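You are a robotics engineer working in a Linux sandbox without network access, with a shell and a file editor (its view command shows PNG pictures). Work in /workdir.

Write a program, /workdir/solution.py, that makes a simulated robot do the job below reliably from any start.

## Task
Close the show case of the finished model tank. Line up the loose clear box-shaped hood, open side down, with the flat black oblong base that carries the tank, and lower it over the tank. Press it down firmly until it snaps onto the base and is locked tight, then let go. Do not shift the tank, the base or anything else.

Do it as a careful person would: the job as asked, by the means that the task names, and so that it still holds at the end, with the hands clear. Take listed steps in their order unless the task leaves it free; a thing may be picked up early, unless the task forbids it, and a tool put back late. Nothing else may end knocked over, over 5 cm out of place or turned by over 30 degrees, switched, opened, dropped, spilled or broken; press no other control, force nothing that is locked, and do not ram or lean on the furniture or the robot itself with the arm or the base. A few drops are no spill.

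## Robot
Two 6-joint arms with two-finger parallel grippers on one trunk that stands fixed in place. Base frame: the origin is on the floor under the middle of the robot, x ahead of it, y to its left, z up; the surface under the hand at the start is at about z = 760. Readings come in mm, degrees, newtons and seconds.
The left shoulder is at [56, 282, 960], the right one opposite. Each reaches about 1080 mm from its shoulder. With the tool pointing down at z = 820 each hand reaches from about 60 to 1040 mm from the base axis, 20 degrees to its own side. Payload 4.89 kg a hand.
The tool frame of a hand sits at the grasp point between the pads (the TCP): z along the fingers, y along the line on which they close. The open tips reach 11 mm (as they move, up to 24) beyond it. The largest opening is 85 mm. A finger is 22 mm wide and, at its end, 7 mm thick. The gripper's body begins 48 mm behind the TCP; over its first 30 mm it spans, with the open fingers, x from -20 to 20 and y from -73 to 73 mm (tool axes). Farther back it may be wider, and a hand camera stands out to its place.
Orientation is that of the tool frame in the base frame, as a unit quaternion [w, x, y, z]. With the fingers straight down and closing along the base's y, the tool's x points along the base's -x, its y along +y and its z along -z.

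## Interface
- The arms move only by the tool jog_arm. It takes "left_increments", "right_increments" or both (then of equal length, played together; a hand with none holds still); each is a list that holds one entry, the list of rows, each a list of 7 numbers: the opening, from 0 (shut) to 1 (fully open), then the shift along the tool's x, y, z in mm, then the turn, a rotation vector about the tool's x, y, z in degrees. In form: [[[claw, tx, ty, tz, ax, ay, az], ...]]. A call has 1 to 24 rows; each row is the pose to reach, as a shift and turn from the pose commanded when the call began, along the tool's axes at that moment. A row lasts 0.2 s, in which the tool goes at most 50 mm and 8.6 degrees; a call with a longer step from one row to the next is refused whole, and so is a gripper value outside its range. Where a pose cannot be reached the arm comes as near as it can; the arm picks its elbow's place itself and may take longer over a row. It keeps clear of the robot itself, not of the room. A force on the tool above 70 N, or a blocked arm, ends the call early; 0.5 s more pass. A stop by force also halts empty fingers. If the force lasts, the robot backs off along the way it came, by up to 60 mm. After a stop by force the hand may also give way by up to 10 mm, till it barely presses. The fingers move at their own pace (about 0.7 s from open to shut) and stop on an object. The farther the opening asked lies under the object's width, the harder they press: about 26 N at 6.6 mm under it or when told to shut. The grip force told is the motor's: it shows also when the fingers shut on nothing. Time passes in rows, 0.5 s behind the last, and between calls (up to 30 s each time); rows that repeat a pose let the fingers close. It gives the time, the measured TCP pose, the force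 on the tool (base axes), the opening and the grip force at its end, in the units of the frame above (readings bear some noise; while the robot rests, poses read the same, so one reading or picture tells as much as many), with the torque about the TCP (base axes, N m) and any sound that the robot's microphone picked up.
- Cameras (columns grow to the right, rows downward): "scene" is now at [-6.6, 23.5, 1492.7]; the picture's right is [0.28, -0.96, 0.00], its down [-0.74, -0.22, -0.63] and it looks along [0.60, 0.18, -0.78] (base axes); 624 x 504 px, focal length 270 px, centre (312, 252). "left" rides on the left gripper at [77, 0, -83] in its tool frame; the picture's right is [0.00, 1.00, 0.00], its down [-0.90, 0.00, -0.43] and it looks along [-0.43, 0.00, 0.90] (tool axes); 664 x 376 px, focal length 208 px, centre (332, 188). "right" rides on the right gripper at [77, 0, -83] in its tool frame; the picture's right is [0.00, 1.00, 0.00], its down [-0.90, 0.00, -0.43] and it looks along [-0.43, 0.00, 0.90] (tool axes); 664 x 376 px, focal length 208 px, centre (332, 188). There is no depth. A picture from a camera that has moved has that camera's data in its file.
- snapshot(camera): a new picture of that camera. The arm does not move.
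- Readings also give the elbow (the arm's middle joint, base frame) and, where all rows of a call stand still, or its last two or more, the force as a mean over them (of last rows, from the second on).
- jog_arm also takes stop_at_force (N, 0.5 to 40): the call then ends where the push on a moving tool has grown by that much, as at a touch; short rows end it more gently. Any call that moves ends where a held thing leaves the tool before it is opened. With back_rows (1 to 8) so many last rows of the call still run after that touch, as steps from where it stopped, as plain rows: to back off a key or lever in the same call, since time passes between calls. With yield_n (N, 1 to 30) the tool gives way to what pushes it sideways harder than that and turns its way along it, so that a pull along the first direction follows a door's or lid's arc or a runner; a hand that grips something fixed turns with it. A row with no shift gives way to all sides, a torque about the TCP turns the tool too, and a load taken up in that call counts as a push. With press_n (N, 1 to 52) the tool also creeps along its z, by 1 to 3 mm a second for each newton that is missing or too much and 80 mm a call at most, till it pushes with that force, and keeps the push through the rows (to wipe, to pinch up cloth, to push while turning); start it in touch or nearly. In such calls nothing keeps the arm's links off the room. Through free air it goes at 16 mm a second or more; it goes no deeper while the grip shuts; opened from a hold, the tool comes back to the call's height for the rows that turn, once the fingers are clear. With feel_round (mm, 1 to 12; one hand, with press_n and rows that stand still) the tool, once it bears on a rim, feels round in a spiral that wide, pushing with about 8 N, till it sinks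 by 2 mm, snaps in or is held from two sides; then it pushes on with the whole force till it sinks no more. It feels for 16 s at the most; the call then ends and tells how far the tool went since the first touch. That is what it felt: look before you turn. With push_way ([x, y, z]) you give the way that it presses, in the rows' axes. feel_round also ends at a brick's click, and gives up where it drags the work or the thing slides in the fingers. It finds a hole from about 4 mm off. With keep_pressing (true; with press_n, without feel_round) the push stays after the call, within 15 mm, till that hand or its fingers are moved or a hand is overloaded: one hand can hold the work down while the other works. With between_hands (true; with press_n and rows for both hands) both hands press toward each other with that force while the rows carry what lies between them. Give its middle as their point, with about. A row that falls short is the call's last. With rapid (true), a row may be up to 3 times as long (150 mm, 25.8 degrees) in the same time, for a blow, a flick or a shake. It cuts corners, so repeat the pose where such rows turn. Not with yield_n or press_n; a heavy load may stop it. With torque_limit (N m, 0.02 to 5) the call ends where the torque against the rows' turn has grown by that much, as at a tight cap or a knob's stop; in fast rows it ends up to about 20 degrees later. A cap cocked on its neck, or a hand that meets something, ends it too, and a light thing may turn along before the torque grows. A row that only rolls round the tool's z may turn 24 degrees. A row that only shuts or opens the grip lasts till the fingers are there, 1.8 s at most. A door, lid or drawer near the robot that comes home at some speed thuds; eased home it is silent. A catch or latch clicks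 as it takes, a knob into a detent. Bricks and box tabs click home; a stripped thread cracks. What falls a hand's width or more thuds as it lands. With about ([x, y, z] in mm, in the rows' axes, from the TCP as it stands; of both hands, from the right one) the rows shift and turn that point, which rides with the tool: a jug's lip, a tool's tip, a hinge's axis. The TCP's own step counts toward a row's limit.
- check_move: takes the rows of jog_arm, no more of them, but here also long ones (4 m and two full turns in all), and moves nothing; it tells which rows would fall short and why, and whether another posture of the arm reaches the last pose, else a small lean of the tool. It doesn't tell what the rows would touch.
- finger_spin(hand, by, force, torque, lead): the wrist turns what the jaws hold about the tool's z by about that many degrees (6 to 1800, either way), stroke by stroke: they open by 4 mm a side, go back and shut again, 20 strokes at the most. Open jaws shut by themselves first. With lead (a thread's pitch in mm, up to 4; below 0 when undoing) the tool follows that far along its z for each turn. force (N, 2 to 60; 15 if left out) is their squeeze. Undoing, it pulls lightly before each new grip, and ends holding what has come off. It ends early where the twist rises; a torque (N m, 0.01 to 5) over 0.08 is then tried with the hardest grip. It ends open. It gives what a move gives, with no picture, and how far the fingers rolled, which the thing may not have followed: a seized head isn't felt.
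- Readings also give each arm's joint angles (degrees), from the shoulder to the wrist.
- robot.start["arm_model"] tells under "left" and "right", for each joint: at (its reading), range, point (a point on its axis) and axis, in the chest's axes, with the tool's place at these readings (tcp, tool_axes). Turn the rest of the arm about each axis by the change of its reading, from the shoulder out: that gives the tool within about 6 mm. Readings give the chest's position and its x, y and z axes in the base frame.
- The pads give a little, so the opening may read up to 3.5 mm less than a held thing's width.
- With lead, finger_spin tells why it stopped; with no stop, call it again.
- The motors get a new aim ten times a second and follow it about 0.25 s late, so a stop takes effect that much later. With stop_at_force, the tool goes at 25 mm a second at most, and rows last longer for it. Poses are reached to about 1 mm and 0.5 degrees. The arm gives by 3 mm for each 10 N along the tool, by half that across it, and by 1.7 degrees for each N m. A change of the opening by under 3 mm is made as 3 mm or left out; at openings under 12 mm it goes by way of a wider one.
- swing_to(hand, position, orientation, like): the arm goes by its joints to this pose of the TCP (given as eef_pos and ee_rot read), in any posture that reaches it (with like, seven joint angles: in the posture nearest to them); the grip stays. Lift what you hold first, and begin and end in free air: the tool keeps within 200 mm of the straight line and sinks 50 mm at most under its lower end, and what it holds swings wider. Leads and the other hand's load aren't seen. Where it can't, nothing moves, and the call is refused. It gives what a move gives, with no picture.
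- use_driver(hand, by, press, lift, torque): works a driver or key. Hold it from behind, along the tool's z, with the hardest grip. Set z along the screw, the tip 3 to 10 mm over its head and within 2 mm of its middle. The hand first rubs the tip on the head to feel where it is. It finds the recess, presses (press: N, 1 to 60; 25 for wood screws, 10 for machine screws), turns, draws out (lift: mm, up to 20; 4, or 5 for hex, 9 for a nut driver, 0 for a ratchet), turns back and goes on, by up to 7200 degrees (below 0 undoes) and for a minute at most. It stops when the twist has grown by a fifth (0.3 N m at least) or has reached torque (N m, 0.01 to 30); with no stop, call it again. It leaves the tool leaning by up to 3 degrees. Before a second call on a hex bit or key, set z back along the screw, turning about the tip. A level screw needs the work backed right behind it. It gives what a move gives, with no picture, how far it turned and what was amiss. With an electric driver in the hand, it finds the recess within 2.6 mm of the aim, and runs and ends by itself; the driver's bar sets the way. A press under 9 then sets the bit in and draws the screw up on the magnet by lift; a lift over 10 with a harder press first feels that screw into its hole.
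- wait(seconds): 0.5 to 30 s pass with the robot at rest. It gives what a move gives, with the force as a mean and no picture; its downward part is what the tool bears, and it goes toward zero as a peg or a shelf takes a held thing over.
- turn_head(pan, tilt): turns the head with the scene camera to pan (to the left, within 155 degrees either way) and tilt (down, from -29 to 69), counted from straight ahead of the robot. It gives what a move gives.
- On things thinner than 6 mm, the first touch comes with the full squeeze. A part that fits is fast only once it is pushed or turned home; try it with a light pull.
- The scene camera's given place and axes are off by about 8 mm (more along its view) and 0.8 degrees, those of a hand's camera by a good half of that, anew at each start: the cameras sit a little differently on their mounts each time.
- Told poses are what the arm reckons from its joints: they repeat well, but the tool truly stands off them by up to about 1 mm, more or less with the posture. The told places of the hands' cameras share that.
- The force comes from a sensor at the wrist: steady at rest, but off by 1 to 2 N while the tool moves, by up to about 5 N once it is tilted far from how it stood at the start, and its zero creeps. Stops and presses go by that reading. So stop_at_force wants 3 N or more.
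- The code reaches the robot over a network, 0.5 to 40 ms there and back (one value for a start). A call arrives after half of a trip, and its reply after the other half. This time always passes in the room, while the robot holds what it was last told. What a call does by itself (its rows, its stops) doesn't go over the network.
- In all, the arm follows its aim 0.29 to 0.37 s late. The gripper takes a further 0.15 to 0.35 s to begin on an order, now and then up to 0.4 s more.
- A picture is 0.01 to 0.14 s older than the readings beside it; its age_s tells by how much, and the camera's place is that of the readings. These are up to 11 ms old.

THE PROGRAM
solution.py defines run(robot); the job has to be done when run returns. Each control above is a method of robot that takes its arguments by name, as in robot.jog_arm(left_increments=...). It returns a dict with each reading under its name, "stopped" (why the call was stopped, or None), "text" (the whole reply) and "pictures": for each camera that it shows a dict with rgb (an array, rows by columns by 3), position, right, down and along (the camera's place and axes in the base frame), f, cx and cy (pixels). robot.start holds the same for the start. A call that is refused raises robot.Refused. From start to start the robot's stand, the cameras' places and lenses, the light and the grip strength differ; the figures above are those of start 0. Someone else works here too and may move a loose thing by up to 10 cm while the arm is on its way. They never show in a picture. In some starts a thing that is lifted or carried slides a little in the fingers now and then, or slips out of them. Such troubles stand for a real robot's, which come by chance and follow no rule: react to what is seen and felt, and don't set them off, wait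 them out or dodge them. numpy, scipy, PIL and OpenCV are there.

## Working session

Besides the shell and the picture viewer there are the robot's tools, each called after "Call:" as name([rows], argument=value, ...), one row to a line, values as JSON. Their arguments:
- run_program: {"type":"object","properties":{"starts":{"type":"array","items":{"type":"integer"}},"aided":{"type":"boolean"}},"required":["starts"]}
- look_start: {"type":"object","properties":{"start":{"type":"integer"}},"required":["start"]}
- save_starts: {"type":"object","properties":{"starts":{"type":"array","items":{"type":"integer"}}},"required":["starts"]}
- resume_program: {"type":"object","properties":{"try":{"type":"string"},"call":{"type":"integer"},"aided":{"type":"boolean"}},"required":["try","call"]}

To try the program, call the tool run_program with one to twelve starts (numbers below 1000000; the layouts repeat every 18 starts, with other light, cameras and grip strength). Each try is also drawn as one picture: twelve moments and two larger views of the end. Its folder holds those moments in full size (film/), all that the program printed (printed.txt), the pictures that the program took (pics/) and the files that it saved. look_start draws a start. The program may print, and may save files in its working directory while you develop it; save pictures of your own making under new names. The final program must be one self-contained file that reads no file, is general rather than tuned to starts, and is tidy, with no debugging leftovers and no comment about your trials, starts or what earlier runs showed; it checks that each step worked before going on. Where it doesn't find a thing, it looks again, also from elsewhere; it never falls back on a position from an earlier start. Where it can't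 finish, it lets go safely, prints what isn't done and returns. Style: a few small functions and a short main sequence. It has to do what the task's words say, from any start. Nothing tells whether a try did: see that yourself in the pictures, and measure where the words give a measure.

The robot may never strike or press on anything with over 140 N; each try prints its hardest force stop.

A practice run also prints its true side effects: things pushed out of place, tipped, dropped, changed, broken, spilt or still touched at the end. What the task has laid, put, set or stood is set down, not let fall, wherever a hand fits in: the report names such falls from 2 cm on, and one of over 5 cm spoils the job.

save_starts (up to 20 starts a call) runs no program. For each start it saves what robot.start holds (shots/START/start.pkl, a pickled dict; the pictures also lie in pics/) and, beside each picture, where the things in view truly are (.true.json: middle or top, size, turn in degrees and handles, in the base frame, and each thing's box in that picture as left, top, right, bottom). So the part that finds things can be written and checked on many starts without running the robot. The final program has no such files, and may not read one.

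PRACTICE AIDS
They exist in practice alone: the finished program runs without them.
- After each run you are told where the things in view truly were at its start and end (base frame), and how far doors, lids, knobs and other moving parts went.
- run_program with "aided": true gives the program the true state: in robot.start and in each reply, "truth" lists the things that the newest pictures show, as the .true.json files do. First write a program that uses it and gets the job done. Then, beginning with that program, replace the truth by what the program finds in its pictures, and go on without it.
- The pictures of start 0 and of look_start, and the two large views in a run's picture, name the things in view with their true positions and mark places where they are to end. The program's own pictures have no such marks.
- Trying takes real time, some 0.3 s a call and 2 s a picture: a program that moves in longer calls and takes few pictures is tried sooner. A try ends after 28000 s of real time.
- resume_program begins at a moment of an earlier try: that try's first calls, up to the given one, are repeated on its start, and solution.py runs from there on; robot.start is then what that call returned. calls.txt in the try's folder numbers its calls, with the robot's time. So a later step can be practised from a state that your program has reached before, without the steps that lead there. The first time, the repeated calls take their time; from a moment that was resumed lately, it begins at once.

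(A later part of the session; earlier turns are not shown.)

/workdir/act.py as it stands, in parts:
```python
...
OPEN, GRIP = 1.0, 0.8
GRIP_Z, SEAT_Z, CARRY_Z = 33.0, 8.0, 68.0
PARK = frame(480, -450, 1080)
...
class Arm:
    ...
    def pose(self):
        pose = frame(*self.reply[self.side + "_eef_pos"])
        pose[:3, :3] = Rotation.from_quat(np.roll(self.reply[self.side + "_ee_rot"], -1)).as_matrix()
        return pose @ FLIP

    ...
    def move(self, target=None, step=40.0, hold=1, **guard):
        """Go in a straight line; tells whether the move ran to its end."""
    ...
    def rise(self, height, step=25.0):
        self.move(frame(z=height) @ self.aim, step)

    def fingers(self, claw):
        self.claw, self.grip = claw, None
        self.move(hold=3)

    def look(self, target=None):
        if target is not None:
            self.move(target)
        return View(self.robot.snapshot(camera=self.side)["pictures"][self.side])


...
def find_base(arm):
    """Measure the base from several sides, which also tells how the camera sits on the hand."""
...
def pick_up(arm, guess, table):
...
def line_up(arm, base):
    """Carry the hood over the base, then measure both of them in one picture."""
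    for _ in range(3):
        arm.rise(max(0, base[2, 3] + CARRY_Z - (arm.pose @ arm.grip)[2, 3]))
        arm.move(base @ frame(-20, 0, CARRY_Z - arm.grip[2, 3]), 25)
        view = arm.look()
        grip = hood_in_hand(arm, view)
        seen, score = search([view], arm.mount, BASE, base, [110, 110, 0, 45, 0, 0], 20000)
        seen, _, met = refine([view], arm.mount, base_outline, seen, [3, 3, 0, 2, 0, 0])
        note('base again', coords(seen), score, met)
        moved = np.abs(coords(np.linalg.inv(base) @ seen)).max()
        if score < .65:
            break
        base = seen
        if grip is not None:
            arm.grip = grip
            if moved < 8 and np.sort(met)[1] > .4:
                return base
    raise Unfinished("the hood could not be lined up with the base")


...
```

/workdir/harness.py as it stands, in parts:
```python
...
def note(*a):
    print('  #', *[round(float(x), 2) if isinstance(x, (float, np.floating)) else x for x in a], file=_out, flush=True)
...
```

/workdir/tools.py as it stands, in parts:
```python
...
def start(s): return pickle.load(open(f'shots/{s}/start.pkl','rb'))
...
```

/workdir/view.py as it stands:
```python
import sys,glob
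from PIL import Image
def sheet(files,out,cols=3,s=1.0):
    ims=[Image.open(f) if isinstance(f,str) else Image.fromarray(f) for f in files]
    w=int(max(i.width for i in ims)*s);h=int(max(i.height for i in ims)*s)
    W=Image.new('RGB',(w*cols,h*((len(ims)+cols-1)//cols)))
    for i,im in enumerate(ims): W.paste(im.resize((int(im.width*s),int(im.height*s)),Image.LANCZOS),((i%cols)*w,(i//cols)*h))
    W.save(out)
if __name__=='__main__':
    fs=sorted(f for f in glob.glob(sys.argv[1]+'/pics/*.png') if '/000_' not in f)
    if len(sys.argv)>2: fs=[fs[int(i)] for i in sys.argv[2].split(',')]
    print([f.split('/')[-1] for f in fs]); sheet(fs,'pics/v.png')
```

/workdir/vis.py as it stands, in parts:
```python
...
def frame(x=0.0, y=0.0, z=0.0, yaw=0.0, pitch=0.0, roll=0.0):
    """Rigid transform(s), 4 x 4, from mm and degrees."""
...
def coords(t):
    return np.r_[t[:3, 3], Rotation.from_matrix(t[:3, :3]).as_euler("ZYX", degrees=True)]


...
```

```bash
cd /workdir && for d in runs/006_start8 runs/007_start8; do echo == $d; grep -n -E "hood|left the tool|thud|in hand|dropped" $d/printed.txt | cut -c1-260 | head -14; sed -n 26,36p $d/calls.txt | cut -c1-200; done; python - <<'E'
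import pickle
L=pickle.load(open('runs/012_start24/log.pkl','rb'))
from view import sheet
sheet([L[i]['pictures']['left']['rgb'] for i in (11,12,13,14)],'pics/v.png',2,1.0)
E
```

```text
== runs/006_start8
26 19.3 s snapshot
27 20.4 s jog_arm
28 20.4 s snapshot
29 21.4 s wait
30 21.4 s snapshot
31 22.5 s jog_arm
32 22.5 s snapshot
33 23.6 s jog_arm
34 23.6 s snapshot
35 25.2 s jog_arm
36 25.2 s snapshot
== runs/007_start8
26 15.8 s snapshot
27 16.9 s jog_arm
28 16.9 s snapshot
29 18.0 s jog_arm
30 18.0 s snapshot
31 19.1 s jog_arm
32 19.1 s snapshot
33 20.1 s jog_arm
34 20.1 s snapshot
35 21.2 s jog_arm
36 21.2 s snapshot
```

View /workdir/pics/v.png

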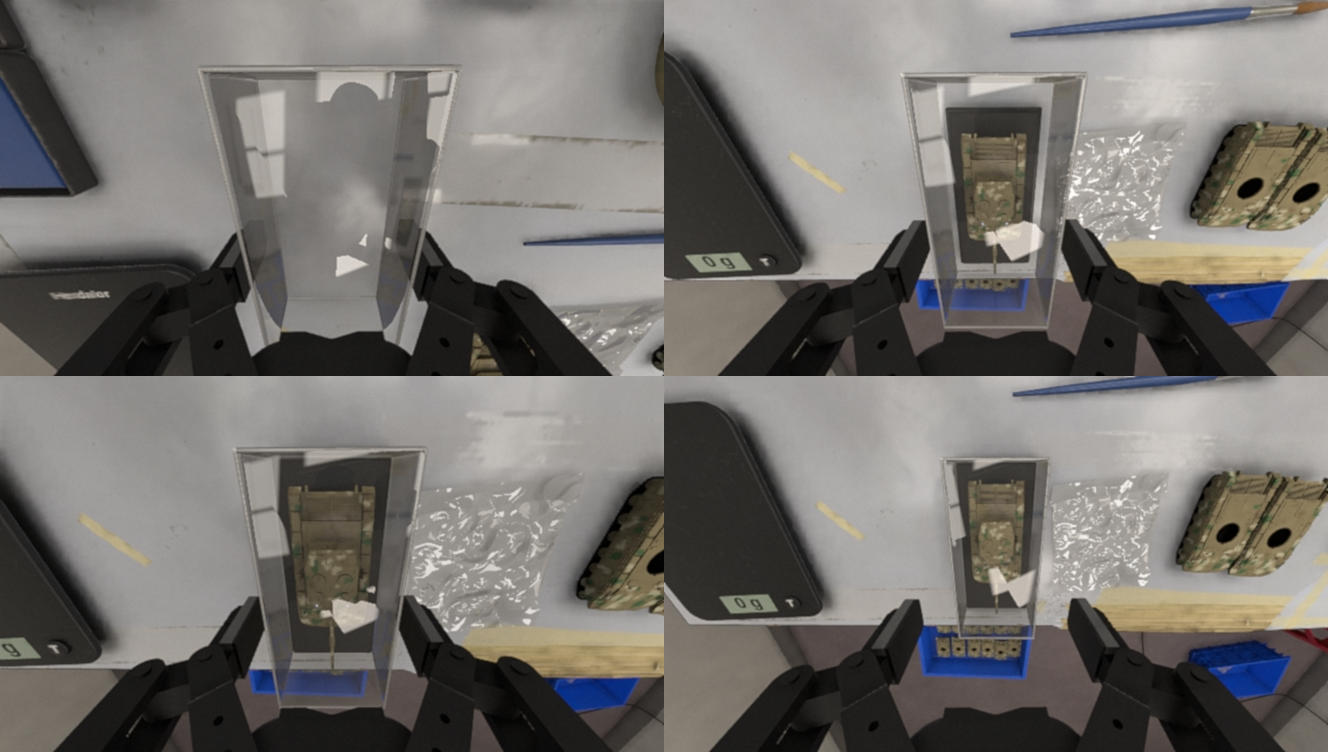

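```bash
cd /workdir && for d in runs/006_start8 runs/007_start8; do echo == $d; wc -l $d/printed.txt; cut -c1-220 $d/printed.txt | tail -32; done
```

```text
== runs/006_start8
0 runs/006_start8/printed.txt
== runs/007_start8
0 runs/007_start8/printed.txt
```

```bash
cd /workdir && python - <<'E'
import pickle
for d in ('006','007'):
    L=pickle.load(open(f'runs/{d}_start8/log.pkl','rb'))
    print(d,len(L),type(L))
    for i,e in enumerate(L):
        if not isinstance(e,dict): print(type(e)); continue
        r=e.get('last',e)
        h=[(t['centre'],t['yaw'],t['tilt']) for t in e.get('truth',[]) if t['name']=='show case hood']
        print(i,e.get('tag'),r.get('time'),r.get('left_eef_pos'),r.get('left_gripper_width'),r.get('left_finger_force'),(r.get('stopped') or '')[:80],r.get('heard'),h)
E
```

```text
006 21 <class 'list'>
0 far 2.7 [829.4, 80.0, 949.6] 85.1 0.0  None []
1 far 4.6 [879.2, 80.9, 859.5] 85.1 0.1  None []
2 far 7.7 [879.5, 80.6, 859.6] 85.1 0.1  None []
3 go 9.8 [879.4, 80.6, 859.7] 85.1 0.0  None []
4 rest 10.8 [879.4, 80.6, 859.7] 85.1 0.0  None []
5 rest 11.8 [879.4, 80.6, 859.7] 85.1 0.0  None []
6 step 12.8 [880.3, 80.4, 859.9] 85.1 0.0  None []
7 step 13.9 [880.3, 80.3, 859.9] 85.1 0.1  None []
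8 step 15.0 [880.3, 80.3, 859.9] 85.1 0.0  None []
9 step 16.1 [880.3, 80.3, 859.9] 85.1 0.2  None []
10 step 17.1 [879.3, 80.4, 859.7] 85.1 0.1  None []
11 step 18.2 [879.4, 80.4, 859.8] 85.1 0.1  None []
12 step 19.3 [879.4, 80.4, 859.8] 85.1 0.1  None []
13 step 20.4 [879.4, 80.4, 859.8] 85.1 0.1  None []
14 rest 21.4 [879.4, 80.4, 859.8] 85.1 0.0  None []
15 yaw 22.5 [879.4, 80.4, 859.8] 85.1 0.0  None []
16 yaw 23.6 [879.4, 80.4, 859.8] 85.1 0.0  None []
17 desc 25.2 [879.5, 79.6, 849.7] 85.1 0.0  None []
18 desc 26.9 [879.4, 79.7, 839.4] 85.1 0.1  None []
19 desc 28.6 [879.6, 79.7, 829.5] 85.1 0.1  None []
20 rest 29.6 [879.6, 79.7, 829.8] 85.1 0.1  None []
007 59 <class 'list'>
0 go 2.9 [879.8, 80.0, 849.3] 85.1 0.0  None [([720.0, -50.0, 786.0], 90.0, 0)]
1 y,yaw 4.0 [879.8, 80.2, 850.1] 85.1 0.1  None [([720.0, -50.0, 786.0], 90.0, 0)]
2 y,yaw 5.1 [879.7, 80.6, 849.9] 85.1 0.3  None [([720.0, -50.0, 786.0], 90.0, 0)]
3 y,yaw 6.1 [879.8, 81.0, 849.9] 85.1 0.0  None [([720.0, -50.0, 786.0], 90.0, 0)]
4 y,yaw 7.2 [879.8, 81.0, 849.9] 85.1 0.1  None [([720.0, -50.0, 786.0], 90.0, 0)]
5 y,yaw 8.3 [879.8, 81.0, 849.9] 85.1 0.0  None [([720.0, -50.0, 786.0], 90.0, 0)]
6 y,yaw 9.4 [879.8, 81.0, 849.9] 85.1 0.0  None [([720.0, -50.0, 786.0], 90.0, 0)]
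7 y,yaw 10.4 [880.1, 81.6, 849.9] 85.1 0.0  None [([720.0, -50.0, 786.0], 90.0, 0)]
8 y,yaw 11.5 [880.1, 81.6, 849.8] 85.1 0.1  None [([720.0, -50.0, 786.0], 90.0, 0)]
9 y,yaw 12.6 [880.1, 81.5, 849.9] 85.1 0.0  None [([720.0, -50.0, 786.0], 90.0, 0)]
10 y,yaw 13.7 [880.1, 81.5, 849.9] 85.1 0.0  None [([720.0, -50.0, 786.0], 90.0, 0)]
11 y,yaw 14.8 [880.1, 81.5, 849.9] 85.1 0.1  None [([720.0, -50.0, 786.0], 90.0, 0)]
12 y,yaw 15.8 [879.9, 80.6, 849.8] 85.1 0.0  None [([720.0, -50.0, 786.0], 90.0, 0)]
13 y,yaw 16.9 [879.9, 80.6, 849.8] 85.1 0.1  None [([720.0, -50.0, 786.0], 90.0, 0)]
14 y,yaw 18.0 [879.9, 80.6, 849.8] 85.1 0.0  None [([720.0, -50.0, 786.0], 90.0, 0)]
15 y,yaw 19.1 [879.9, 80.6, 849.8] 85.1 0.0  None [([720.0, -50.0, 786.0], 90.0, 0)]
16 y,yaw 20.1 [879.9, 80.6, 849.8] 85.1 0.0  None [([720.0, -50.0, 786.0], 90.0, 0)]
17 y,yaw 21.2 [879.8, 79.5, 850.0] 85.1 0.1  None [([720.0, -50.0, 786.0], 90.0, 0)]
18 y,yaw 22.3 [879.8, 79.6, 850.0] 85.1 0.1  None [([720.0, -50.0, 786.0], 90.0, 0)]
19 y,yaw 23.4 [879.8, 79.6, 850.1] 85.1 0.1  None [([720.0, -50.0, 786.0], 90.0, 0)]
20 y,yaw 24.4 [879.8, 79.6, 850.1] 85.1 0.1  None [([720.0, -50.0, 786.0], 90.0, 0)]
21 x 25.5 [880.1, 80.6, 850.1] 85.1 0.1  None [([720.0, -50.0, 786.0], 90.0, 0)]
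22 x 26.6 [880.1, 80.6, 850.1] 85.1 0.1  None [([720.0, -50.0, 786.0], 90.0, 0)]
23 x 27.7 [880.9, 80.7, 849.9] 85.1 0.0  None [([720.0, -50.0, 786.0], 90.0, 0)]
24 x 28.7 [880.9, 80.7, 850.0] 85.1 0.0  None [([720.0, -50.0, 786.0], 90.0, 0)]
25 x 29.8 [880.9, 80.7, 850.0] 85.1 0.0  None [([720.0, -50.0, 786.0], 90.0, 0)]
26 x 30.9 [882.0, 80.7, 849.9] 85.1 0.1  None [([720.0, -50.0, 786.0], 90.0, 0)]
27 x 32.0 [882.0, 80.7, 849.9] 85.1 0.0  None [([720.0, -50.0, 786.0], 90.0, 0)]
28 x 33.0 [881.0, 80.5, 850.0] 85.1 0.1  None [([720.0, -50.0, 786.0], 90.0, 0)]
29 x 34.1 [881.0, 80.6, 849.9] 85.1 0.1  None [([720.0, -50.0, 786.0], 90.0, 0)]
30 x 35.2 [881.0, 80.6, 850.0] 85.1 0.1  None [([720.0, -50.0, 786.0], 90.0, 0)]
31 x 36.2 [879.9, 80.6, 850.1] 85.1 0.0  None [([720.0, -50.0, 786.0], 90.0, 0)]
32 x 37.3 [879.8, 80.7, 850.1] 85.1 0.0  None [([720.0, -50.0, 786.0], 90.0, 0)]
33 x 38.4 [879.8, 80.7, 850.1] 85.1 0.1  None [([720.0, -50.0, 786.0], 90.0, 0)]
34 x 39.5 [879.0, 80.4, 850.0] 85.1 0.1  None [([720.0, -50.0, 786.0], 90.0, 0)]
35 updown 41.8 [879.7, 80.2, 849.9] 85.1 0.1  None [([720.0, -50.0, 786.0], 90.0, 0)]
36 updown 44.1 [879.7, 80.3, 850.3] 85.1 0.0  None [([720.0, -50.0, 786.0], 90.0, 0)]
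37 updown 46.5 [880.8, 80.4, 849.8] 85.1 0.1  None [([720.0, -50.0, 786.0], 90.0, 0)]
38 updown 48.8 [879.3, 79.9, 849.8] 85.1 0.1  None [([720.0, -50.0, 786.0], 90.0, 0)]
39 updown 51.1 [878.3, 79.8, 850.0] 85.1 0.2  None [([720.0, -50.0, 786.0], 90.0, 0)]
40 updown 53.5 [879.2, 79.4, 849.9] 85.1 0.1  None [([720.0, -50.0, 786.0], 90.0, 0)]
41 updown 55.8 [880.1, 80.9, 849.5] 85.1 0.0  None [([720.0, -50.0, 786.0], 90.0, 0)]
42 updown 58.2 [880.7, 79.9, 849.3] 85.1 0.0  None [([720.0, -50.0, 786.0], 90.0, 0)]
43 side 62.1 [880.6, 80.0, 855.2] 85.1 0.2 stopped in row 12 (left hand): the arm was blocked (forearm on something outside None [([720.0, -50.0, 786.0], 90.0, 0)]
44 side 67.1 [878.9, 80.3, 848.0] 85.1 0.1  None [([720.0, -50.0, 786.0], 90.0, 0)]
45 side 72.4 [879.6, 80.4, 849.9] 85.1 0.1  None [([720.0, -50.0, 786.0], 90.0, 0)]
46 side 77.6 [880.9, 79.9, 850.2] 85.1 0.1  None [([720.0, -50.0, 786.0], 90.0, 0)]
47 side 79.8 [878.6, 80.9, 849.6] 85.1 0.1  None [([720.0, -50.0, 786.0], 90.0, 0)]
48 side 81.6 [876.6, 81.9, 849.3] 85.1 0.0  None [([720.0, -50.0, 786.0], 90.0, 0)]
49 side 83.4 [874.7, 82.7, 849.3] 85.1 0.0  None [([720.0, -50.0, 786.0], 90.0, 0)]
50 side 85.2 [871.9, 83.5, 848.4] 85.1 0.0  None [([720.0, -50.0, 786.0], 90.0, 0)]
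51 dither 89.1 [872.4, 83.3, 848.1] 85.1 0.1  None [([720.0, -50.0, 786.0], 90.0, 0)]
52 dither 92.9 [871.5, 83.0, 848.8] 85.1 0.0  None [([720.0, -50.0, 786.0], 90.0, 0)]
53 dither 96.8 [871.2, 83.0, 848.4] 85.1 0.0  None [([720.0, -50.0, 786.0], 90.0, 0)]
54 dither 100.7 [872.1, 82.6, 848.6] 85.1 0.1  None [([720.0, -50.0, 786.0], 90.0, 0)]
55 dither 104.6 [871.6, 82.8, 848.0] 85.1 0.0  None [([720.0, -50.0, 786.0], 90.0, 0)]
56 dither 108.5 [871.4, 83.6, 848.2] 85.1 0.0  None [([720.0, -50.0, 786.0], 90.0, 0)]
57 dither 112.3 [872.3, 83.1, 848.4] 85.1 0.0  None [([720.0, -50.0, 786.0], 90.0, 0)]
58 dither 116.2 [870.9, 83.4, 848.7] 85.1 0.0  None [([720.0, -50.0, 786.0], 90.0, 0)]
```

```bash
cd /workdir && python - <<'E'
s=open('act.py').read()
s=s.replace("33.0, 8.0, 68.0","33.0, 8.0, 80.0").replace("frame(-20, 0, CARRY_Z - arm.grip[2, 3])","frame(-6, 0, CARRY_Z - arm.grip[2, 3])")
open('act.py','w').write(s)
E
cat > exp.py <<'E'

def close_case(arm):
    base = find_base(arm)
    pick_up(arm, None, base[2, 3])
    f = [.42, .52, .6, .68, .76, .84, .92, 1][int(round(arm.robot.start['left_eef_pos'][0] * 10)) % 8]
    note('DROP', f)
    arm.rise(base[2, 3] + CARRY_Z - (arm.pose @ arm.grip)[2, 3])
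    a, b = arm.aim, base @ frame(-6, 0, CARRY_Z - arm.grip[2, 3])
    t = a.copy(); t[:3, 3] += f * (b - a)[:3, 3]
    arm.move(t, 25)
    arm.fingers(OPEN)
    arm.rise(40)
    g = frame(*arm.pose[:2, 3], base[2, 3])
    note('mount', coords(arm.mount), coords(base))
    pickle.dump((arm.mount, base, g), open('cal.pkl', 'wb'))
    for st in (frame(-40, 50, 190), frame(-40, -30, 190), frame(-40, -90, 190), frame(-40, 110, 190), frame(0, 0, 130), frame(-90, 0, 160)):
        arm.look(g @ st)
E
cat vis.py act.py exp.py harness.py > solution.py; for d in runs/012_* ; do python - <<E
import pickle
L=pickle.load(open('$d/log.pkl','rb'))
E
done; python - <<'E'
import pickle,glob
for d in sorted(glob.glob('shots/*/start.pkl'),key=lambda s:int(s.split('/')[1])):
    s=pickle.load(open(d,'rb')); print(d.split('/')[1],[.42, .52, .6, .68, .76, .84, .92, 1][int(round(s['left_eef_pos'][0]*10))%8],end=' | ')
E
```

```text
0 0.76 | 1 0.42 | 2 0.68 | 3 0.52 | 4 0.52 | 5 0.52 | 6 0.6 | 7 0.92 | 8 0.52 | 9 0.6 | 10 0.6 | 11 0.84 | 12 0.68 | 13 1 | 14 0.52 | 15 0.6 | 16 0.42 | 17 0.92 | 
```

Call:
run_program(starts=[1,3,6,2,0,11,7,13], aided=true)

```text
start 1: the program ran to its end; ended at 54 s after 43 calls; force stops 0; side effects: none; picture: runs/013_start1/film.png
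truly, at the start (base frame, mm): show case middle [780.0, 80.0, 766.0], turned 90.0 degrees; model tank hull middle [759.0, 310.0, 771.0], turned 88.0 degrees; model tank hull middle [764.0, 364.0, 771.0], turned 87.0 degrees; dusting brush middle [638.0, 205.0, 765.0], turned 94.0 degrees; ink pad middle [525.0, -250.0, 768.0], turned 90.0 degrees; bench scale middle [765.0, -225.0, 769.0], turned 93.0 degrees; nearly empty bag of model parts middle [775.0, 196.0, 765.0]; model tank hull middle [754.0, 499.0, 771.0], turned 85.0 degrees; inspection stamp middle [490.0, -150.0, 794.0], turned 98.0 degrees; grey turret tray middle [515.0, 335.0, 768.0], turned 90.0 degrees; show case hood middle [620.0, -50.0, 786.0], turned 90.0 degrees; model turret middle [515.0, 336.0, 773.0], turned 92.0 degrees; model turret middle [515.0, 388.0, 773.0], turned 92.0 degrees; model turret middle [515.0, 283.0, 773.0], turned 91.0 degrees; foil snippet middle [684.0, 542.0, 760.0], its own corners [[692.0, 533.0, 760.0], [694.0, 549.0, 760.0], [676.0, 551.0, 760.0], [674.0, 535.0, 760.0]], 100% lying open; foil offcut middle [642.0, 548.0, 760.0], its own corners [[670.0, 509.0, 760.0], [661.0, 593.0, 760.0], [617.0, 589.0, 760.0], [615.0, 503.0, 760.0]], 100% lying open
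truly, at the end (base frame, mm): show case middle [780.0, 81.0, 766.0], turned 90.0 degrees; show case hood middle [689.0, -21.0, 792.0], turned 108.0 degrees; count button middle [468.0, 25.0, 807.0], slid to -0.0 (shut 0.0, open 5.0); zero button middle [468.0, 60.0, 807.0], slid to -0.0 (shut 0.0, open 4.0); tally counter middle [473.0, 40.0, 782.0], turned 90.0 degrees; model turret middle [795.0, 80.0, 796.0], turned 90.0 degrees; finished model tank middle [765.0, 80.0, 783.0], turned 90.0 degrees; inspection stamp middle [490.0, -150.0, 794.0], turned 98.0 degrees; masking tape middle [505.0, 165.0, 772.0], turned 110.0 degrees; dusting brush middle [638.0, 205.0, 765.0], turned 94.0 degrees; ink pad middle [525.0, -250.0, 768.0], turned 90.0 degrees; nearly empty bag of model parts middle [775.0, 196.0, 765.0]; bench scale middle [765.0, -225.0, 769.0], turned 93.0 degrees; model turret middle [515.0, 283.0, 773.0], turned 91.0 degrees; grey turret tray middle [515.0, 335.0, 768.0], turned 90.0 degrees; model turret middle [515.0, 336.0, 773.0], turned 92.0 degrees
truly, parts that move: count button slides from 0 (shut) to 5 (open) mm: -0 at the start, -0 to -0 on the way, -0 at the end; zero button slides from 0 (shut) to 4 (open) mm: -0 at the start, -0 to -0 on the way, -0 at the end; bench scale tare button slides from 0 (shut) to 2 (open) mm: -0 at the start, -0 to -0 on the way, -0 at the end

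start 3: the program ran to its end; ended at 53 s after 43 calls; force stops 0; side effects: none; picture: runs/013_start3/film.png
truly, at the start (base frame, mm): show case middle [830.0, 80.0, 766.0], turned 90.0 degrees; model turret middle [565.0, 283.0, 773.0], turned 91.0 degrees; masking tape middle [555.0, 165.0, 772.0], turned 110.0 degrees; model turret middle [565.0, 336.0, 773.0], turned 92.0 degrees; dusting brush middle [688.0, 205.0, 765.0], turned 94.0 degrees; grey turret tray middle [565.0, 335.0, 768.0], turned 90.0 degrees; model turret middle [565.0, 388.0, 773.0], turned 92.0 degrees; zero button middle [518.0, 60.0, 807.0], slid to -0.0 (shut 0.0, open 4.0); inspection stamp middle [540.0, -150.0, 794.0], turned 98.0 degrees; count button middle [518.0, 25.0, 807.0], slid to -0.0 (shut 0.0, open 5.0); tally counter middle [523.0, 40.0, 782.0], turned 90.0 degrees; model tank hull middle [809.0, 310.0, 771.0], turned 88.0 degrees; ink pad middle [575.0, -250.0, 768.0], turned 90.0 degrees; show case hood middle [670.0, -50.0, 786.0], turned 90.0 degrees; nearly empty bag of model parts middle [825.0, 196.0, 765.0]; model tank hull middle [814.0, 364.0, 771.0], turned 87.0 degrees
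truly, at the end (base frame, mm): show case middle [830.0, 80.0, 766.0], turned 90.0 degrees; show case hood middle [747.0, -40.0, 799.0], turned -78.0 degrees; count button middle [518.0, 25.0, 807.0], slid to -0.0 (shut 0.0, open 5.0); zero button middle [518.0, 60.0, 807.0], slid to -0.0 (shut 0.0, open 4.0); tally counter middle [523.0, 40.0, 782.0], turned 90.0 degrees; model turret middle [845.0, 81.0, 796.0], turned 90.0 degrees; finished model tank middle [815.0, 81.0, 783.0], turned 90.0 degrees; masking tape middle [555.0, 165.0, 772.0], turned 110.0 degrees; inspection stamp middle [540.0, -150.0, 794.0], turned 98.0 degrees; dusting brush middle [688.0, 205.0, 765.0], turned 94.0 degrees; nearly empty bag of model parts middle [825.0, 196.0, 765.0]; ink pad middle [575.0, -250.0, 768.0], turned 90.0 degrees; bench scale middle [815.0, -225.0, 769.0], turned 93.0 degrees; model turret middle [565.0, 283.0, 773.0], turned 91.0 degrees; model tank hull middle [809.0, 310.0, 771.0], turned 88.0 degrees; grey turret tray middle [565.0, 335.0, 768.0], turned 90.0 degrees
truly, parts that move: zero button slides from 0 (shut) to 4 (open) mm: -0 at the start, -0 to -0 on the way, -0 at the end; count button slides from 0 (shut) to 5 (open) mm: -0 at the start, -0 to -0 on the way, -0 at the end; bench scale tare button slides from 0 (shut) to 2 (open) mm: -0 at the start, -0 to -0 on the way, -0 at the end

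start 6: the program ran to its end; ended at 54 s after 43 calls; force stops 0; side effects: none; picture: runs/013_start6/film.png
truly, at the start (base frame, mm): show case middle [780.0, 130.0, 766.0], turned 90.0 degrees; dusting brush middle [638.0, 255.0, 765.0], turned 94.0 degrees; masking tape middle [505.0, 215.0, 772.0], turned 110.0 degrees; model turret middle [515.0, 333.0, 773.0], turned 91.0 degrees; model turret middle [515.0, 386.0, 773.0], turned 92.0 degrees; grey turret tray middle [515.0, 385.0, 768.0], turned 90.0 degrees; zero button middle [468.0, 110.0, 807.0], slid to -0.0 (shut 0.0, open 4.0); model turret middle [515.0, 438.0, 773.0], turned 92.0 degrees; count button middle [468.0, 75.0, 807.0], slid to -0.0 (shut 0.0, open 5.0); inspection stamp middle [490.0, -100.0, 794.0], turned 98.0 degrees; tally counter middle [473.0, 90.0, 782.0], turned 90.0 degrees; model tank hull middle [759.0, 360.0, 771.0], turned 88.0 degrees; ink pad middle [525.0, -200.0, 768.0], turned 90.0 degrees; nearly empty bag of model parts middle [775.0, 246.0, 765.0]; model turret middle [795.0, 130.0, 796.0], turned 90.0 degrees; finished model tank middle [765.0, 130.0, 783.0], turned 90.0 degrees
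truly, at the end (base frame, mm): show case middle [780.0, 130.0, 766.0], turned 90.0 degrees; show case hood middle [718.0, 62.0, 792.0], turned 81.0 degrees; count button middle [468.0, 75.0, 807.0], slid to -0.0 (shut 0.0, open 5.0); zero button middle [468.0, 110.0, 807.0], slid to -0.0 (shut 0.0, open 4.0); model turret middle [796.0, 130.0, 796.0], turned 90.0 degrees; finished model tank middle [765.0, 131.0, 783.0], turned 90.0 degrees; tally counter middle [473.0, 90.0, 782.0], turned 90.0 degrees; masking tape middle [505.0, 215.0, 772.0], turned 110.0 degrees; dusting brush middle [638.0, 255.0, 765.0], turned 94.0 degrees; inspection stamp middle [490.0, -100.0, 794.0], turned 98.0 degrees; nearly empty bag of model parts middle [775.0, 246.0, 765.0]; model turret middle [515.0, 333.0, 773.0], turned 91.0 degrees; bench scale middle [765.0, -175.0, 769.0], turned 93.0 degrees; ink pad middle [525.0, -200.0, 768.0], turned 90.0 degrees; model tank hull middle [759.0, 360.0, 771.0], turned 88.0 degrees; grey turret tray middle [515.0, 385.0, 768.0], turned 90.0 degrees
truly, parts that move: zero button slides from 0 (shut) to 4 (open) mm: -0 at the start, -0 to -0 on the way, -0 at the end; count button slides from 0 (shut) to 5 (open) mm: -0 at the start, -0 to -0 on the way, -0 at the end; bench scale tare button slides from 0 (shut) to 2 (open) mm: -0 at the start, -0 to -0 on the way, -0 at the end

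start 2: the program ran to its end; ended at 54 s after 43 calls; force stops 0; side effects: none; picture: runs/013_start2/film.png
truly, at the start (base frame, mm): show case middle [780.0, 130.0, 766.0], turned 90.0 degrees; model turret middle [515.0, 333.0, 773.0], turned 91.0 degrees; model turret middle [515.0, 386.0, 773.0], turned 92.0 degrees; inspection stamp middle [490.0, -100.0, 794.0], turned 98.0 degrees; ink pad middle [525.0, -200.0, 768.0], turned 90.0 degrees; show case hood middle [620.0, 0.0, 786.0], turned 90.0 degrees; grey turret tray middle [515.0, 385.0, 768.0], turned 90.0 degrees; model turret middle [515.0, 438.0, 773.0], turned 92.0 degrees; masking tape middle [505.0, 215.0, 772.0], turned 110.0 degrees; dusting brush middle [638.0, 255.0, 765.0], turned 94.0 degrees; bench scale middle [765.0, -175.0, 769.0], turned 93.0 degrees; zero button middle [468.0, 110.0, 807.0], slid to -0.0 (shut 0.0, open 4.0); count button middle [468.0, 75.0, 807.0], slid to -0.0 (shut 0.0, open 5.0); tally counter middle [473.0, 90.0, 782.0], turned 90.0 degrees; model tank hull middle [759.0, 360.0, 771.0], turned 88.0 degrees; bench scale tare button middle [848.0, -116.0, 779.0], slid to -0.0 (shut 0.0, open 2.0)
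truly, at the end (base frame, mm): show case middle [780.0, 131.0, 766.0], turned 90.0 degrees; model turret middle [795.0, 131.0, 796.0], turned 90.0 degrees; finished model tank middle [765.0, 131.0, 783.0], turned 90.0 degrees; show case hood middle [718.0, -16.0, 786.0], turned -100.0 degrees; count button middle [468.0, 75.0, 807.0], slid to -0.0 (shut 0.0, open 5.0); zero button middle [468.0, 110.0, 807.0], slid to -0.0 (shut 0.0, open 4.0); tally counter middle [473.0, 90.0, 782.0], turned 90.0 degrees; masking tape middle [505.0, 215.0, 772.0], turned 110.0 degrees; dusting brush middle [638.0, 255.0, 765.0], turned 94.0 degrees; nearly empty bag of model parts middle [775.0, 246.0, 765.0]; inspection stamp middle [490.0, -100.0, 794.0], turned 98.0 degrees; model turret middle [515.0, 333.0, 773.0], turned 91.0 degrees; bench scale middle [765.0, -175.0, 769.0], turned 93.0 degrees; model tank hull middle [759.0, 360.0, 771.0], turned 88.0 degrees; ink pad middle [525.0, -200.0, 768.0], turned 90.0 degrees; grey turret tray middle [515.0, 385.0, 768.0], turned 90.0 degrees
truly, parts that move: zero button slides from 0 (shut) to 4 (open) mm: -0 at the start, -0 to -0 on the way, -0 at the end; count button slides from 0 (shut) to 5 (open) mm: -0 at the start, -0 to -0 on the way, -0 at the end; bench scale tare button slides from 0 (shut) to 2 (open) mm: -0 at the start, -0 to -0 on the way, -0 at the end

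start 0: the program ran to its end; ended at 55 s after 43 calls; force stops 0; side effects: none; picture: runs/013_start0/film.png
truly, at the start (base frame, mm): show case middle [880.0, 80.0, 766.0], turned 90.0 degrees; dusting brush middle [738.0, 205.0, 765.0], turned 94.0 degrees; model turret middle [615.0, 283.0, 773.0], turned 91.0 degrees; inspection stamp middle [590.0, -150.0, 794.0], turned 98.0 degrees; model turret middle [615.0, 336.0, 773.0], turned 92.0 degrees; grey turret tray middle [615.0, 335.0, 768.0], turned 90.0 degrees; masking tape middle [605.0, 165.0, 772.0], turned 110.0 degrees; model turret middle [615.0, 388.0, 773.0], turned 92.0 degrees; model tank hull middle [859.0, 310.0, 771.0], turned 88.0 degrees; count button middle [568.0, 25.0, 807.0], slid to -0.0 (shut 0.0, open 5.0); ink pad middle [625.0, -250.0, 768.0], turned 90.0 degrees; model tank hull middle [864.0, 364.0, 771.0], turned 87.0 degrees; zero button middle [568.0, 60.0, 807.0], slid to -0.0 (shut 0.0, open 4.0); nearly empty bag of model parts middle [875.0, 196.0, 765.0]; show case hood middle [720.0, -50.0, 786.0], turned 90.0 degrees; tally counter middle [573.0, 40.0, 782.0], turned 90.0 degrees
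truly, at the end (base frame, mm): show case middle [880.0, 81.0, 766.0], turned 90.0 degrees; show case hood middle [838.0, 4.0, 799.0], turned -98.0 degrees; model turret middle [895.0, 81.0, 796.0], turned 90.0 degrees; finished model tank middle [865.0, 81.0, 783.0], turned 90.0 degrees; zero button middle [568.0, 60.0, 807.0], slid to -0.0 (shut 0.0, open 4.0); count button middle [568.0, 25.0, 807.0], slid to -0.0 (shut 0.0, open 5.0); tally counter middle [573.0, 40.0, 782.0], turned 90.0 degrees; dusting brush middle [738.0, 205.0, 765.0], turned 94.0 degrees; masking tape middle [605.0, 165.0, 772.0], turned 110.0 degrees; nearly empty bag of model parts middle [875.0, 196.0, 765.0]; inspection stamp middle [590.0, -150.0, 794.0], turned 98.0 degrees; model turret middle [615.0, 283.0, 773.0], turned 91.0 degrees; model tank hull middle [859.0, 310.0, 771.0], turned 88.0 degrees; bench scale middle [865.0, -225.0, 769.0], turned 93.0 degrees; ink pad middle [625.0, -250.0, 768.0], turned 90.0 degrees; grey turret tray middle [615.0, 335.0, 768.0], turned 90.0 degrees
truly, parts that move: count button slides from 0 (shut) to 5 (open) mm: -0 at the start, -0 to -0 on the way, -0 at the end; zero button slides from 0 (shut) to 4 (open) mm: -0 at the start, -0 to -0 on the way, -0 at the end; bench scale tare button slides from 0 (shut) to 2 (open) mm: -0 at the start, -0 to -0 on the way, -0 at the end

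start 11: the program ran to its end; ended at 54 s after 43 calls; force stops 0; side effects: none; picture: runs/013_start11/film.png
truly, at the start (base frame, mm): show case middle [830.0, 80.0, 766.0], turned 90.0 degrees; inspection stamp middle [540.0, -150.0, 794.0], turned 98.0 degrees; ink pad middle [575.0, -250.0, 768.0], turned 90.0 degrees; dusting brush middle [688.0, 205.0, 765.0], turned 94.0 degrees; masking tape middle [555.0, 165.0, 772.0], turned 110.0 degrees; model turret middle [565.0, 283.0, 773.0], turned 91.0 degrees; model turret middle [565.0, 336.0, 773.0], turned 92.0 degrees; grey turret tray middle [565.0, 335.0, 768.0], turned 90.0 degrees; zero button middle [518.0, 60.0, 807.0], slid to -0.0 (shut 0.0, open 4.0); show case hood middle [670.0, -50.0, 786.0], turned 90.0 degrees; model turret middle [565.0, 388.0, 773.0], turned 92.0 degrees; count button middle [518.0, 25.0, 807.0], slid to -0.0 (shut 0.0, open 5.0); model tank hull middle [809.0, 310.0, 771.0], turned 88.0 degrees; tally counter middle [523.0, 40.0, 782.0], turned 90.0 degrees; model turret middle [845.0, 80.0, 796.0], turned 90.0 degrees; nearly empty bag of model parts middle [825.0, 196.0, 765.0]
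truly, at the end (base frame, mm): show case middle [830.0, 80.0, 766.0], turned 90.0 degrees; show case hood middle [798.0, 4.0, 799.0], turned -80.0 degrees; model turret middle [845.0, 81.0, 796.0], turned 90.0 degrees; finished model tank middle [815.0, 81.0, 783.0], turned 90.0 degrees; zero button middle [518.0, 60.0, 807.0], slid to -0.0 (shut 0.0, open 4.0); dusting brush middle [688.0, 205.0, 765.0], turned 94.0 degrees; count button middle [518.0, 25.0, 807.0], slid to -0.0 (shut 0.0, open 5.0); tally counter middle [523.0, 40.0, 782.0], turned 90.0 degrees; nearly empty bag of model parts middle [825.0, 196.0, 765.0]; masking tape middle [555.0, 165.0, 772.0], turned 110.0 degrees; inspection stamp middle [540.0, -150.0, 794.0], turned 98.0 degrees; model tank hull middle [809.0, 310.0, 771.0], turned 88.0 degrees; model turret middle [565.0, 283.0, 773.0], turned 91.0 degrees; bench scale tare button middle [898.0, -166.0, 779.0], slid to -0.0 (shut 0.0, open 2.0); bench scale middle [815.0, -225.0, 769.0], turned 93.0 degrees; grey turret tray middle [565.0, 335.0, 768.0], turned 90.0 degrees
truly, parts that move: zero button slides from 0 (shut) to 4 (open) mm: -0 at the start, -0 to -0 on the way, -0 at the end; count button slides from 0 (shut) to 5 (open) mm: -0 at the start, -0 to -0 on the way, -0 at the end; bench scale tare button slides from 0 (shut) to 2 (open) mm: -0 at the start, -0 to -0 on the way, -0 at the end

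start 7: the program ran to its end; ended at 54 s after 43 calls; force stops 0; side effects: none; picture: runs/013_start7/film.png
truly, at the start (base frame, mm): show case middle [830.0, 80.0, 766.0], turned 90.0 degrees; inspection stamp middle [540.0, -150.0, 794.0], turned 98.0 degrees; show case hood middle [670.0, -50.0, 786.0], turned 90.0 degrees; ink pad middle [575.0, -250.0, 768.0], turned 90.0 degrees; bench scale middle [815.0, -225.0, 769.0], turned 93.0 degrees; model turret middle [565.0, 283.0, 773.0], turned 91.0 degrees; count button middle [518.0, 25.0, 807.0], slid to -0.0 (shut 0.0, open 5.0); masking tape middle [555.0, 165.0, 772.0], turned 110.0 degrees; model turret middle [565.0, 336.0, 773.0], turned 92.0 degrees; zero button middle [518.0, 60.0, 807.0], slid to -0.0 (shut 0.0, open 4.0); grey turret tray middle [565.0, 335.0, 768.0], turned 90.0 degrees; tally counter middle [523.0, 40.0, 782.0], turned 90.0 degrees; bench scale tare button middle [898.0, -166.0, 779.0], slid to -0.0 (shut 0.0, open 2.0); dusting brush middle [688.0, 205.0, 765.0], turned 94.0 degrees; model turret middle [565.0, 388.0, 773.0], turned 92.0 degrees; model turret middle [845.0, 80.0, 796.0], turned 90.0 degrees
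truly, at the end (base frame, mm): show case middle [830.0, 81.0, 766.0], turned 90.0 degrees; model turret middle [850.0, 80.0, 796.0], turned 101.0 degrees; finished model tank middle [821.0, 74.0, 783.0], turned 101.0 degrees; dusting brush middle [688.0, 205.0, 765.0], turned 94.0 degrees; nearly empty bag of model parts middle [825.0, 196.0, 765.0]; show case hood middle [827.0, -68.0, 786.0], turned -86.0 degrees; zero button middle [518.0, 60.0, 807.0], slid to -0.0 (shut 0.0, open 4.0); count button middle [518.0, 25.0, 807.0], slid to -0.0 (shut 0.0, open 5.0); masking tape middle [555.0, 165.0, 772.0], turned 110.0 degrees; tally counter middle [523.0, 40.0, 782.0], turned 90.0 degrees; model tank hull middle [809.0, 310.0, 771.0], turned 88.0 degrees; model turret middle [565.0, 283.0, 773.0], turned 91.0 degrees; inspection stamp middle [540.0, -150.0, 794.0], turned 98.0 degrees; bench scale tare button middle [898.0, -166.0, 779.0], slid to -0.0 (shut 0.0, open 2.0); model tank hull middle [814.0, 364.0, 771.0], turned 87.0 degrees; bench scale middle [815.0, -225.0, 769.0], turned 93.0 degrees
truly, parts that move: count button slides from 0 (shut) to 5 (open) mm: -0 at the start, -0 to -0 on the way, -0 at the end; zero button slides from 0 (shut) to 4 (open) mm: -0 at the start, -0 to -0 on the way, -0 at the end; bench scale tare button slides from 0 (shut) to 2 (open) mm: -0 at the start, -0 to -0 on the way, -0 at the end

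start 13: the program ran to its end; ended at 53 s after 43 calls; force stops 0; side effects: none; picture: runs/013_start13/film.png
truly, at the start (base frame, mm): show case middle [780.0, 130.0, 766.0], turned 90.0 degrees; model tank hull middle [764.0, 414.0, 771.0], turned 87.0 degrees; model tank hull middle [759.0, 360.0, 771.0], turned 88.0 degrees; ink pad middle [525.0, -200.0, 768.0], turned 90.0 degrees; model tank hull middle [754.0, 549.0, 771.0], turned 85.0 degrees; dusting brush middle [638.0, 255.0, 765.0], turned 94.0 degrees; inspection stamp middle [490.0, -100.0, 794.0], turned 98.0 degrees; nearly empty bag of model parts middle [775.0, 246.0, 765.0]; grey turret tray middle [515.0, 385.0, 768.0], turned 90.0 degrees; bench scale middle [765.0, -175.0, 769.0], turned 93.0 degrees; foil snippet middle [684.0, 592.0, 760.0], its own corners [[692.0, 583.0, 760.0], [694.0, 599.0, 760.0], [676.0, 601.0, 760.0], [674.0, 585.0, 760.0]], 100% lying open; model turret middle [515.0, 386.0, 773.0], turned 92.0 degrees; model turret middle [515.0, 438.0, 773.0], turned 92.0 degrees; foil offcut middle [642.0, 598.0, 760.0], its own corners [[670.0, 559.0, 760.0], [661.0, 643.0, 760.0], [617.0, 639.0, 760.0], [615.0, 553.0, 760.0]], 100% lying open; model turret middle [515.0, 333.0, 773.0], turned 91.0 degrees; show case hood middle [620.0, 0.0, 786.0], turned 90.0 degrees
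truly, at the end (base frame, mm): show case middle [780.0, 130.0, 766.0], turned 90.0 degrees; show case hood middle [775.0, 134.0, 798.0], turned 89.0 degrees; model turret middle [795.0, 130.0, 796.0], turned 90.0 degrees; finished model tank middle [765.0, 130.0, 783.0], turned 90.0 degrees; dusting brush middle [638.0, 255.0, 765.0], turned 94.0 degrees; nearly empty bag of model parts middle [775.0, 246.0, 765.0]; masking tape middle [505.0, 215.0, 772.0], turned 110.0 degrees; count button middle [468.0, 75.0, 807.0], slid to -0.0 (shut 0.0, open 5.0); tally counter middle [473.0, 90.0, 782.0], turned 90.0 degrees; model tank hull middle [759.0, 360.0, 771.0], turned 88.0 degrees; model turret middle [515.0, 333.0, 773.0], turned 91.0 degrees; bench scale tare button middle [848.0, -116.0, 779.0], slid to -0.0 (shut 0.0, open 2.0); model tank hull middle [764.0, 414.0, 771.0], turned 87.0 degrees; inspection stamp middle [490.0, -100.0, 794.0], turned 98.0 degrees; grey turret tray middle [515.0, 385.0, 768.0], turned 90.0 degrees; bench scale middle [765.0, -175.0, 769.0], turned 93.0 degrees
truly, parts that move: count button slides from 0 (shut) to 5 (open) mm: -0 at the start, -0 to -0 on the way, -0 at the end; zero button slides from 0 (shut) to 4 (open) mm: -0 at the start, -0 to -0 on the way, -0 at the end; bench scale tare button slides from 0 (shut) to 2 (open) mm: -0 at the start, -0 to -0 on the way, -0 at the end
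```

```bash
cd /workdir && for s in 1 3 6 2 0 11 7 13; do d=runs/013_start$s; echo $s $(grep DROP $d/out.txt) $(grep "T show case hood" $d/out.txt | tail -1); done; python - <<'E'
import pickle
from view import sheet
ims=[]
for s in (1,3,6,2,0,11,7,13):
    L=pickle.load(open(f'runs/013_start{s}/log.pkl','rb'))
    ims.append(L[-5]['pictures']['left']['rgb'][:, 100:560])
sheet(ims,'pics/v.png',4,0.85)
E
```

```text
1 # DROP 0.42 T show case hood ([689.0, -21.0, 792.0], 108.0, 9)
3 # DROP 0.52 T show case hood ([747.0, -40.0, 799.0], -78.0, 90)
6 # DROP 0.6 T show case hood ([718.0, 62.0, 792.0], 81.0, 9)
2 # DROP 0.68 T show case hood ([718.0, -16.0, 786.0], -100.0, 180)
0 # DROP 0.76 T show case hood ([838.0, 4.0, 799.0], -98.0, 90)
11 # DROP 0.84 T show case hood ([798.0, 4.0, 799.0], -80.0, 90)
7 # DROP 0.92 T show case hood ([827.0, -68.0, 786.0], -86.0, 180)
13 # DROP 1 T show case hood ([775.0, 134.0, 798.0], 89.0, 3)
```

View /workdir/pics/v.png

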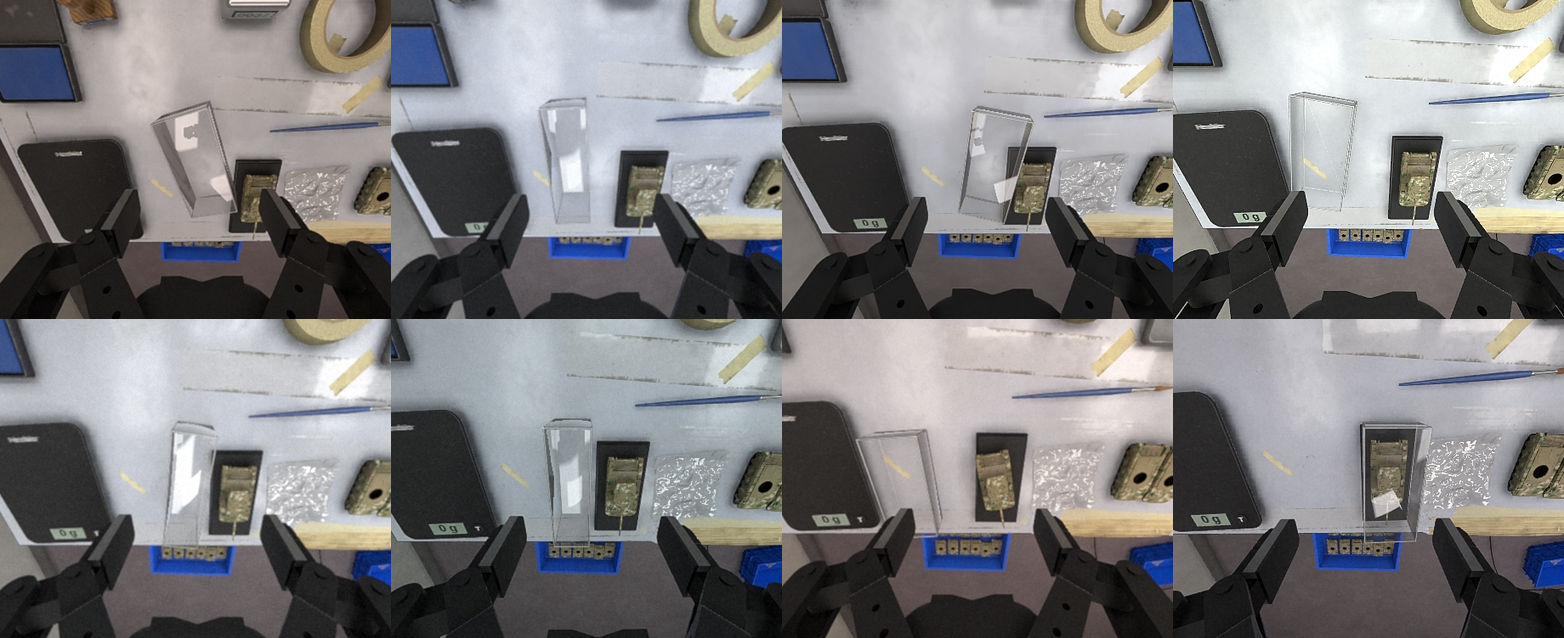

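```bash
cd /workdir && for d in runs/008_start3 runs/008_start8 runs/010_start3 runs/011_start3; do echo == $d; awk '/^[0-9]+ [0-9.]+ \[/{t=$2; g=$10} /# in hand/{gsub(/\[/,"[ "); printf "t=%s z=%s | ", t, $7}' $d/out.txt; echo; done; grep -E "^2[6-9]|^3[0-6]|T show case hood" runs/008_start8/out.txt | cut -c1-120 | head -30; grep -h -E "^(26|29) " runs/013_start*/out.txt | cut -c1-100; for d in runs/013_*; do grep -E "T show case hood|^2[6-9] [0-9]" $d/out.txt | sed -n 2,7p | awk '{if($1=="T") printf "H%s ",$7; else printf "tcp%s ",$5}'; echo $d; done
```

```text
== runs/008_start3
t=36.0 z=-33.02 | t=40.9 z=-46.28 | t=59.8 z=-46.08 | t=63.4 z=-46.21 | t=68.7 z=-46. | t=72.4 z=-46.64 | t=88.5 z=-44.89 | 
== runs/008_start8
t=36.0 z=-31.72 | t=40.9 z=-40.43 | t=54.2 z=-40. | 
== runs/010_start3
t=35.5 z=-33.28 | t=40.4 z=-33.01 | t=64.8 z=-33.06 | t=68.2 z=-32.59 | t=89.4 z=-36.19 | 
== runs/011_start3
t=36.1 z=-33.36 | t=41.0 z=-33.23 | t=55.3 z=-40.24 | t=69.6 z=-39.85 | t=78.3 z=-45.48 | t=93.0 z=-45.64 | t=107.0 z=-45.5 | t=121.4 z=-49.65 | t=135.5 z=-49.61 | t=149.8 z=-49.58 | t=163.8 z=-49.63 | t=178.1 z=-49.38 | t=186.8 z=-54.33 | t=201.1 z=-54.74 | t=215.2 z=-59.71 | t=229.4 z=-59.87 | t=243.4 z=-59.45 | t=257.6 z=-59.45 | t=271.6 z=-59.41 | t=285.8 z=-59.54 | t=299.7 z=-59.14 | 
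     T show case hood ([720.0, -50.0, 786.0], 90.0, 0)
26 36.0 [721.9, -50.0, 793.1] F [-0.2, 0.1, 0.1] 79.2 22.8  
27 pic 11
28 38.4 [722.3, -49.8, 860.6] F [0.0, 0.0, -0.9] 78.7 23.1  
     T show case hood ([720.0, -50.0, 845.0], 90.0, 0)
29 40.9 [861.3, 80.6, 860.2] F [0.0, -0.6, -1.2] 78.7 22.6  
     T show case hood ([859.0, 80.0, 844.0], 90.0, 0)
30 pic 12
31 43.6 [882.0, 80.4, 868.9] F [-0.7, -0.1, -0.9] 78.7 22.6  
     T show case hood ([880.0, 80.0, 853.0], 90.0, 0)
32 47.0 [881.8, 80.6, 817.9] F [0.0, 0.1, -0.7] 78.7 22.5 stop_at_force=5  
     T show case hood ([880.0, 80.0, 802.0], 90.0, 0)
33 49.2 [881.9, 80.7, 813.5] F [0.1, -0.5, 0.7] 78.7 22.9 stop_at_force=4 stopped in row 8 (left hand): the force on the
     T show case hood ([880.0, 81.0, 798.0], 90.0, 0)
34 50.8 [882.0, 80.7, 813.4] F [-1.3, -0.2, 6.9] 78.7 22.7 press_n=8  
     T show case hood ([880.0, 80.0, 798.0], 90.0, 0)
35 52.5 [882.2, 80.5, 813.4] F [-1.9, 0.3, 10.4] 78.7 22.6 press_n=12  
36 54.2 [882.5, 80.7, 809.5] F [1.7, -1.0, 10.5] 78.7 22.2 press_n=16  snap
     T show case hood ([880.0, 80.0, 794.0], 90.0, 0)
26 37.2 [719.2, -50.8, 790.8] F [-0.7, -0.8, 3.4] 78.8 25.5  
29 42.1 [835.6, 48.1, 870.2] F [-0.6, -0.5, -0.5] 78.8 25.3  
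26 36.8 [618.6, -49.6, 793.0] F [-0.8, 0.9, 1.7] 79.0 39.9  
29 41.2 [683.6, 5.4, 872.5] F [-0.8, 0.4, -0.6] 79.0 39.6  
26 36.4 [670.6, -51.3, 791.3] F [-0.5, 0.8, 0.8] 78.8 30.1  
29 41.4 [799.2, 58.1, 870.8] F [-0.2, 0.0, -0.8] 78.8 30.4  
26 35.8 [619.6, -0.2, 791.1] F [-0.5, -0.1, 1.3] 78.8 39.8  
29 41.0 [772.8, 130.7, 870.7] F [0.1, -0.3, -0.9] 78.8 39.7  
26 36.7 [621.3, -0.1, 792.7] F [0.8, -0.1, 0.6] 78.8 37.8  
29 41.3 [725.1, 88.2, 872.7] F [0.4, 0.2, -0.4] 78.8 38.1  
26 36.2 [670.4, -50.3, 792.4] F [-0.2, 0.1, 0.7] 78.8 30.0  
29 40.7 [750.9, 17.7, 871.6] F [-0.4, 0.1, -0.5] 78.8 29.3  
26 36.8 [621.0, -1.0, 792.0] F [0.3, -0.2, 2.0] 78.7 21.7  
29 41.3 [713.1, 77.2, 871.7] F [-0.9, -0.2, -0.3] 78.7 21.7  
26 36.7 [669.2, -48.5, 791.7] F [-0.6, -0.1, 1.6] 79.1 42.0  
29 41.8 [811.6, 71.5, 871.1] F [-0.3, -0.2, -0.7] 79.1 41.8  
tcp790.8] H786.0], tcp870.4] H866.0], tcp870.2] H866.0], runs/013_start0
tcp793.0] H786.0], H786.0], tcp872.7] H866.0], tcp872.5] runs/013_start1
tcp791.3] H786.0], tcp870.7] H858.0], tcp870.8] H854.0], runs/013_start11
tcp791.1] tcp871.2] H866.0], tcp870.7] H866.0], H798.0], runs/013_start13
tcp792.7] H786.0], tcp871.9] H865.0], tcp872.7] H866.0], runs/013_start2
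tcp792.4] tcp871.5] H865.0], tcp871.6] H865.0], H799.0], runs/013_start3
tcp792.0] H786.0], tcp871.3] H865.0], tcp871.7] H866.0], runs/013_start6
tcp791.7] H786.0], tcp871.0] H865.0], tcp871.1] H865.0], runs/013_start7
```

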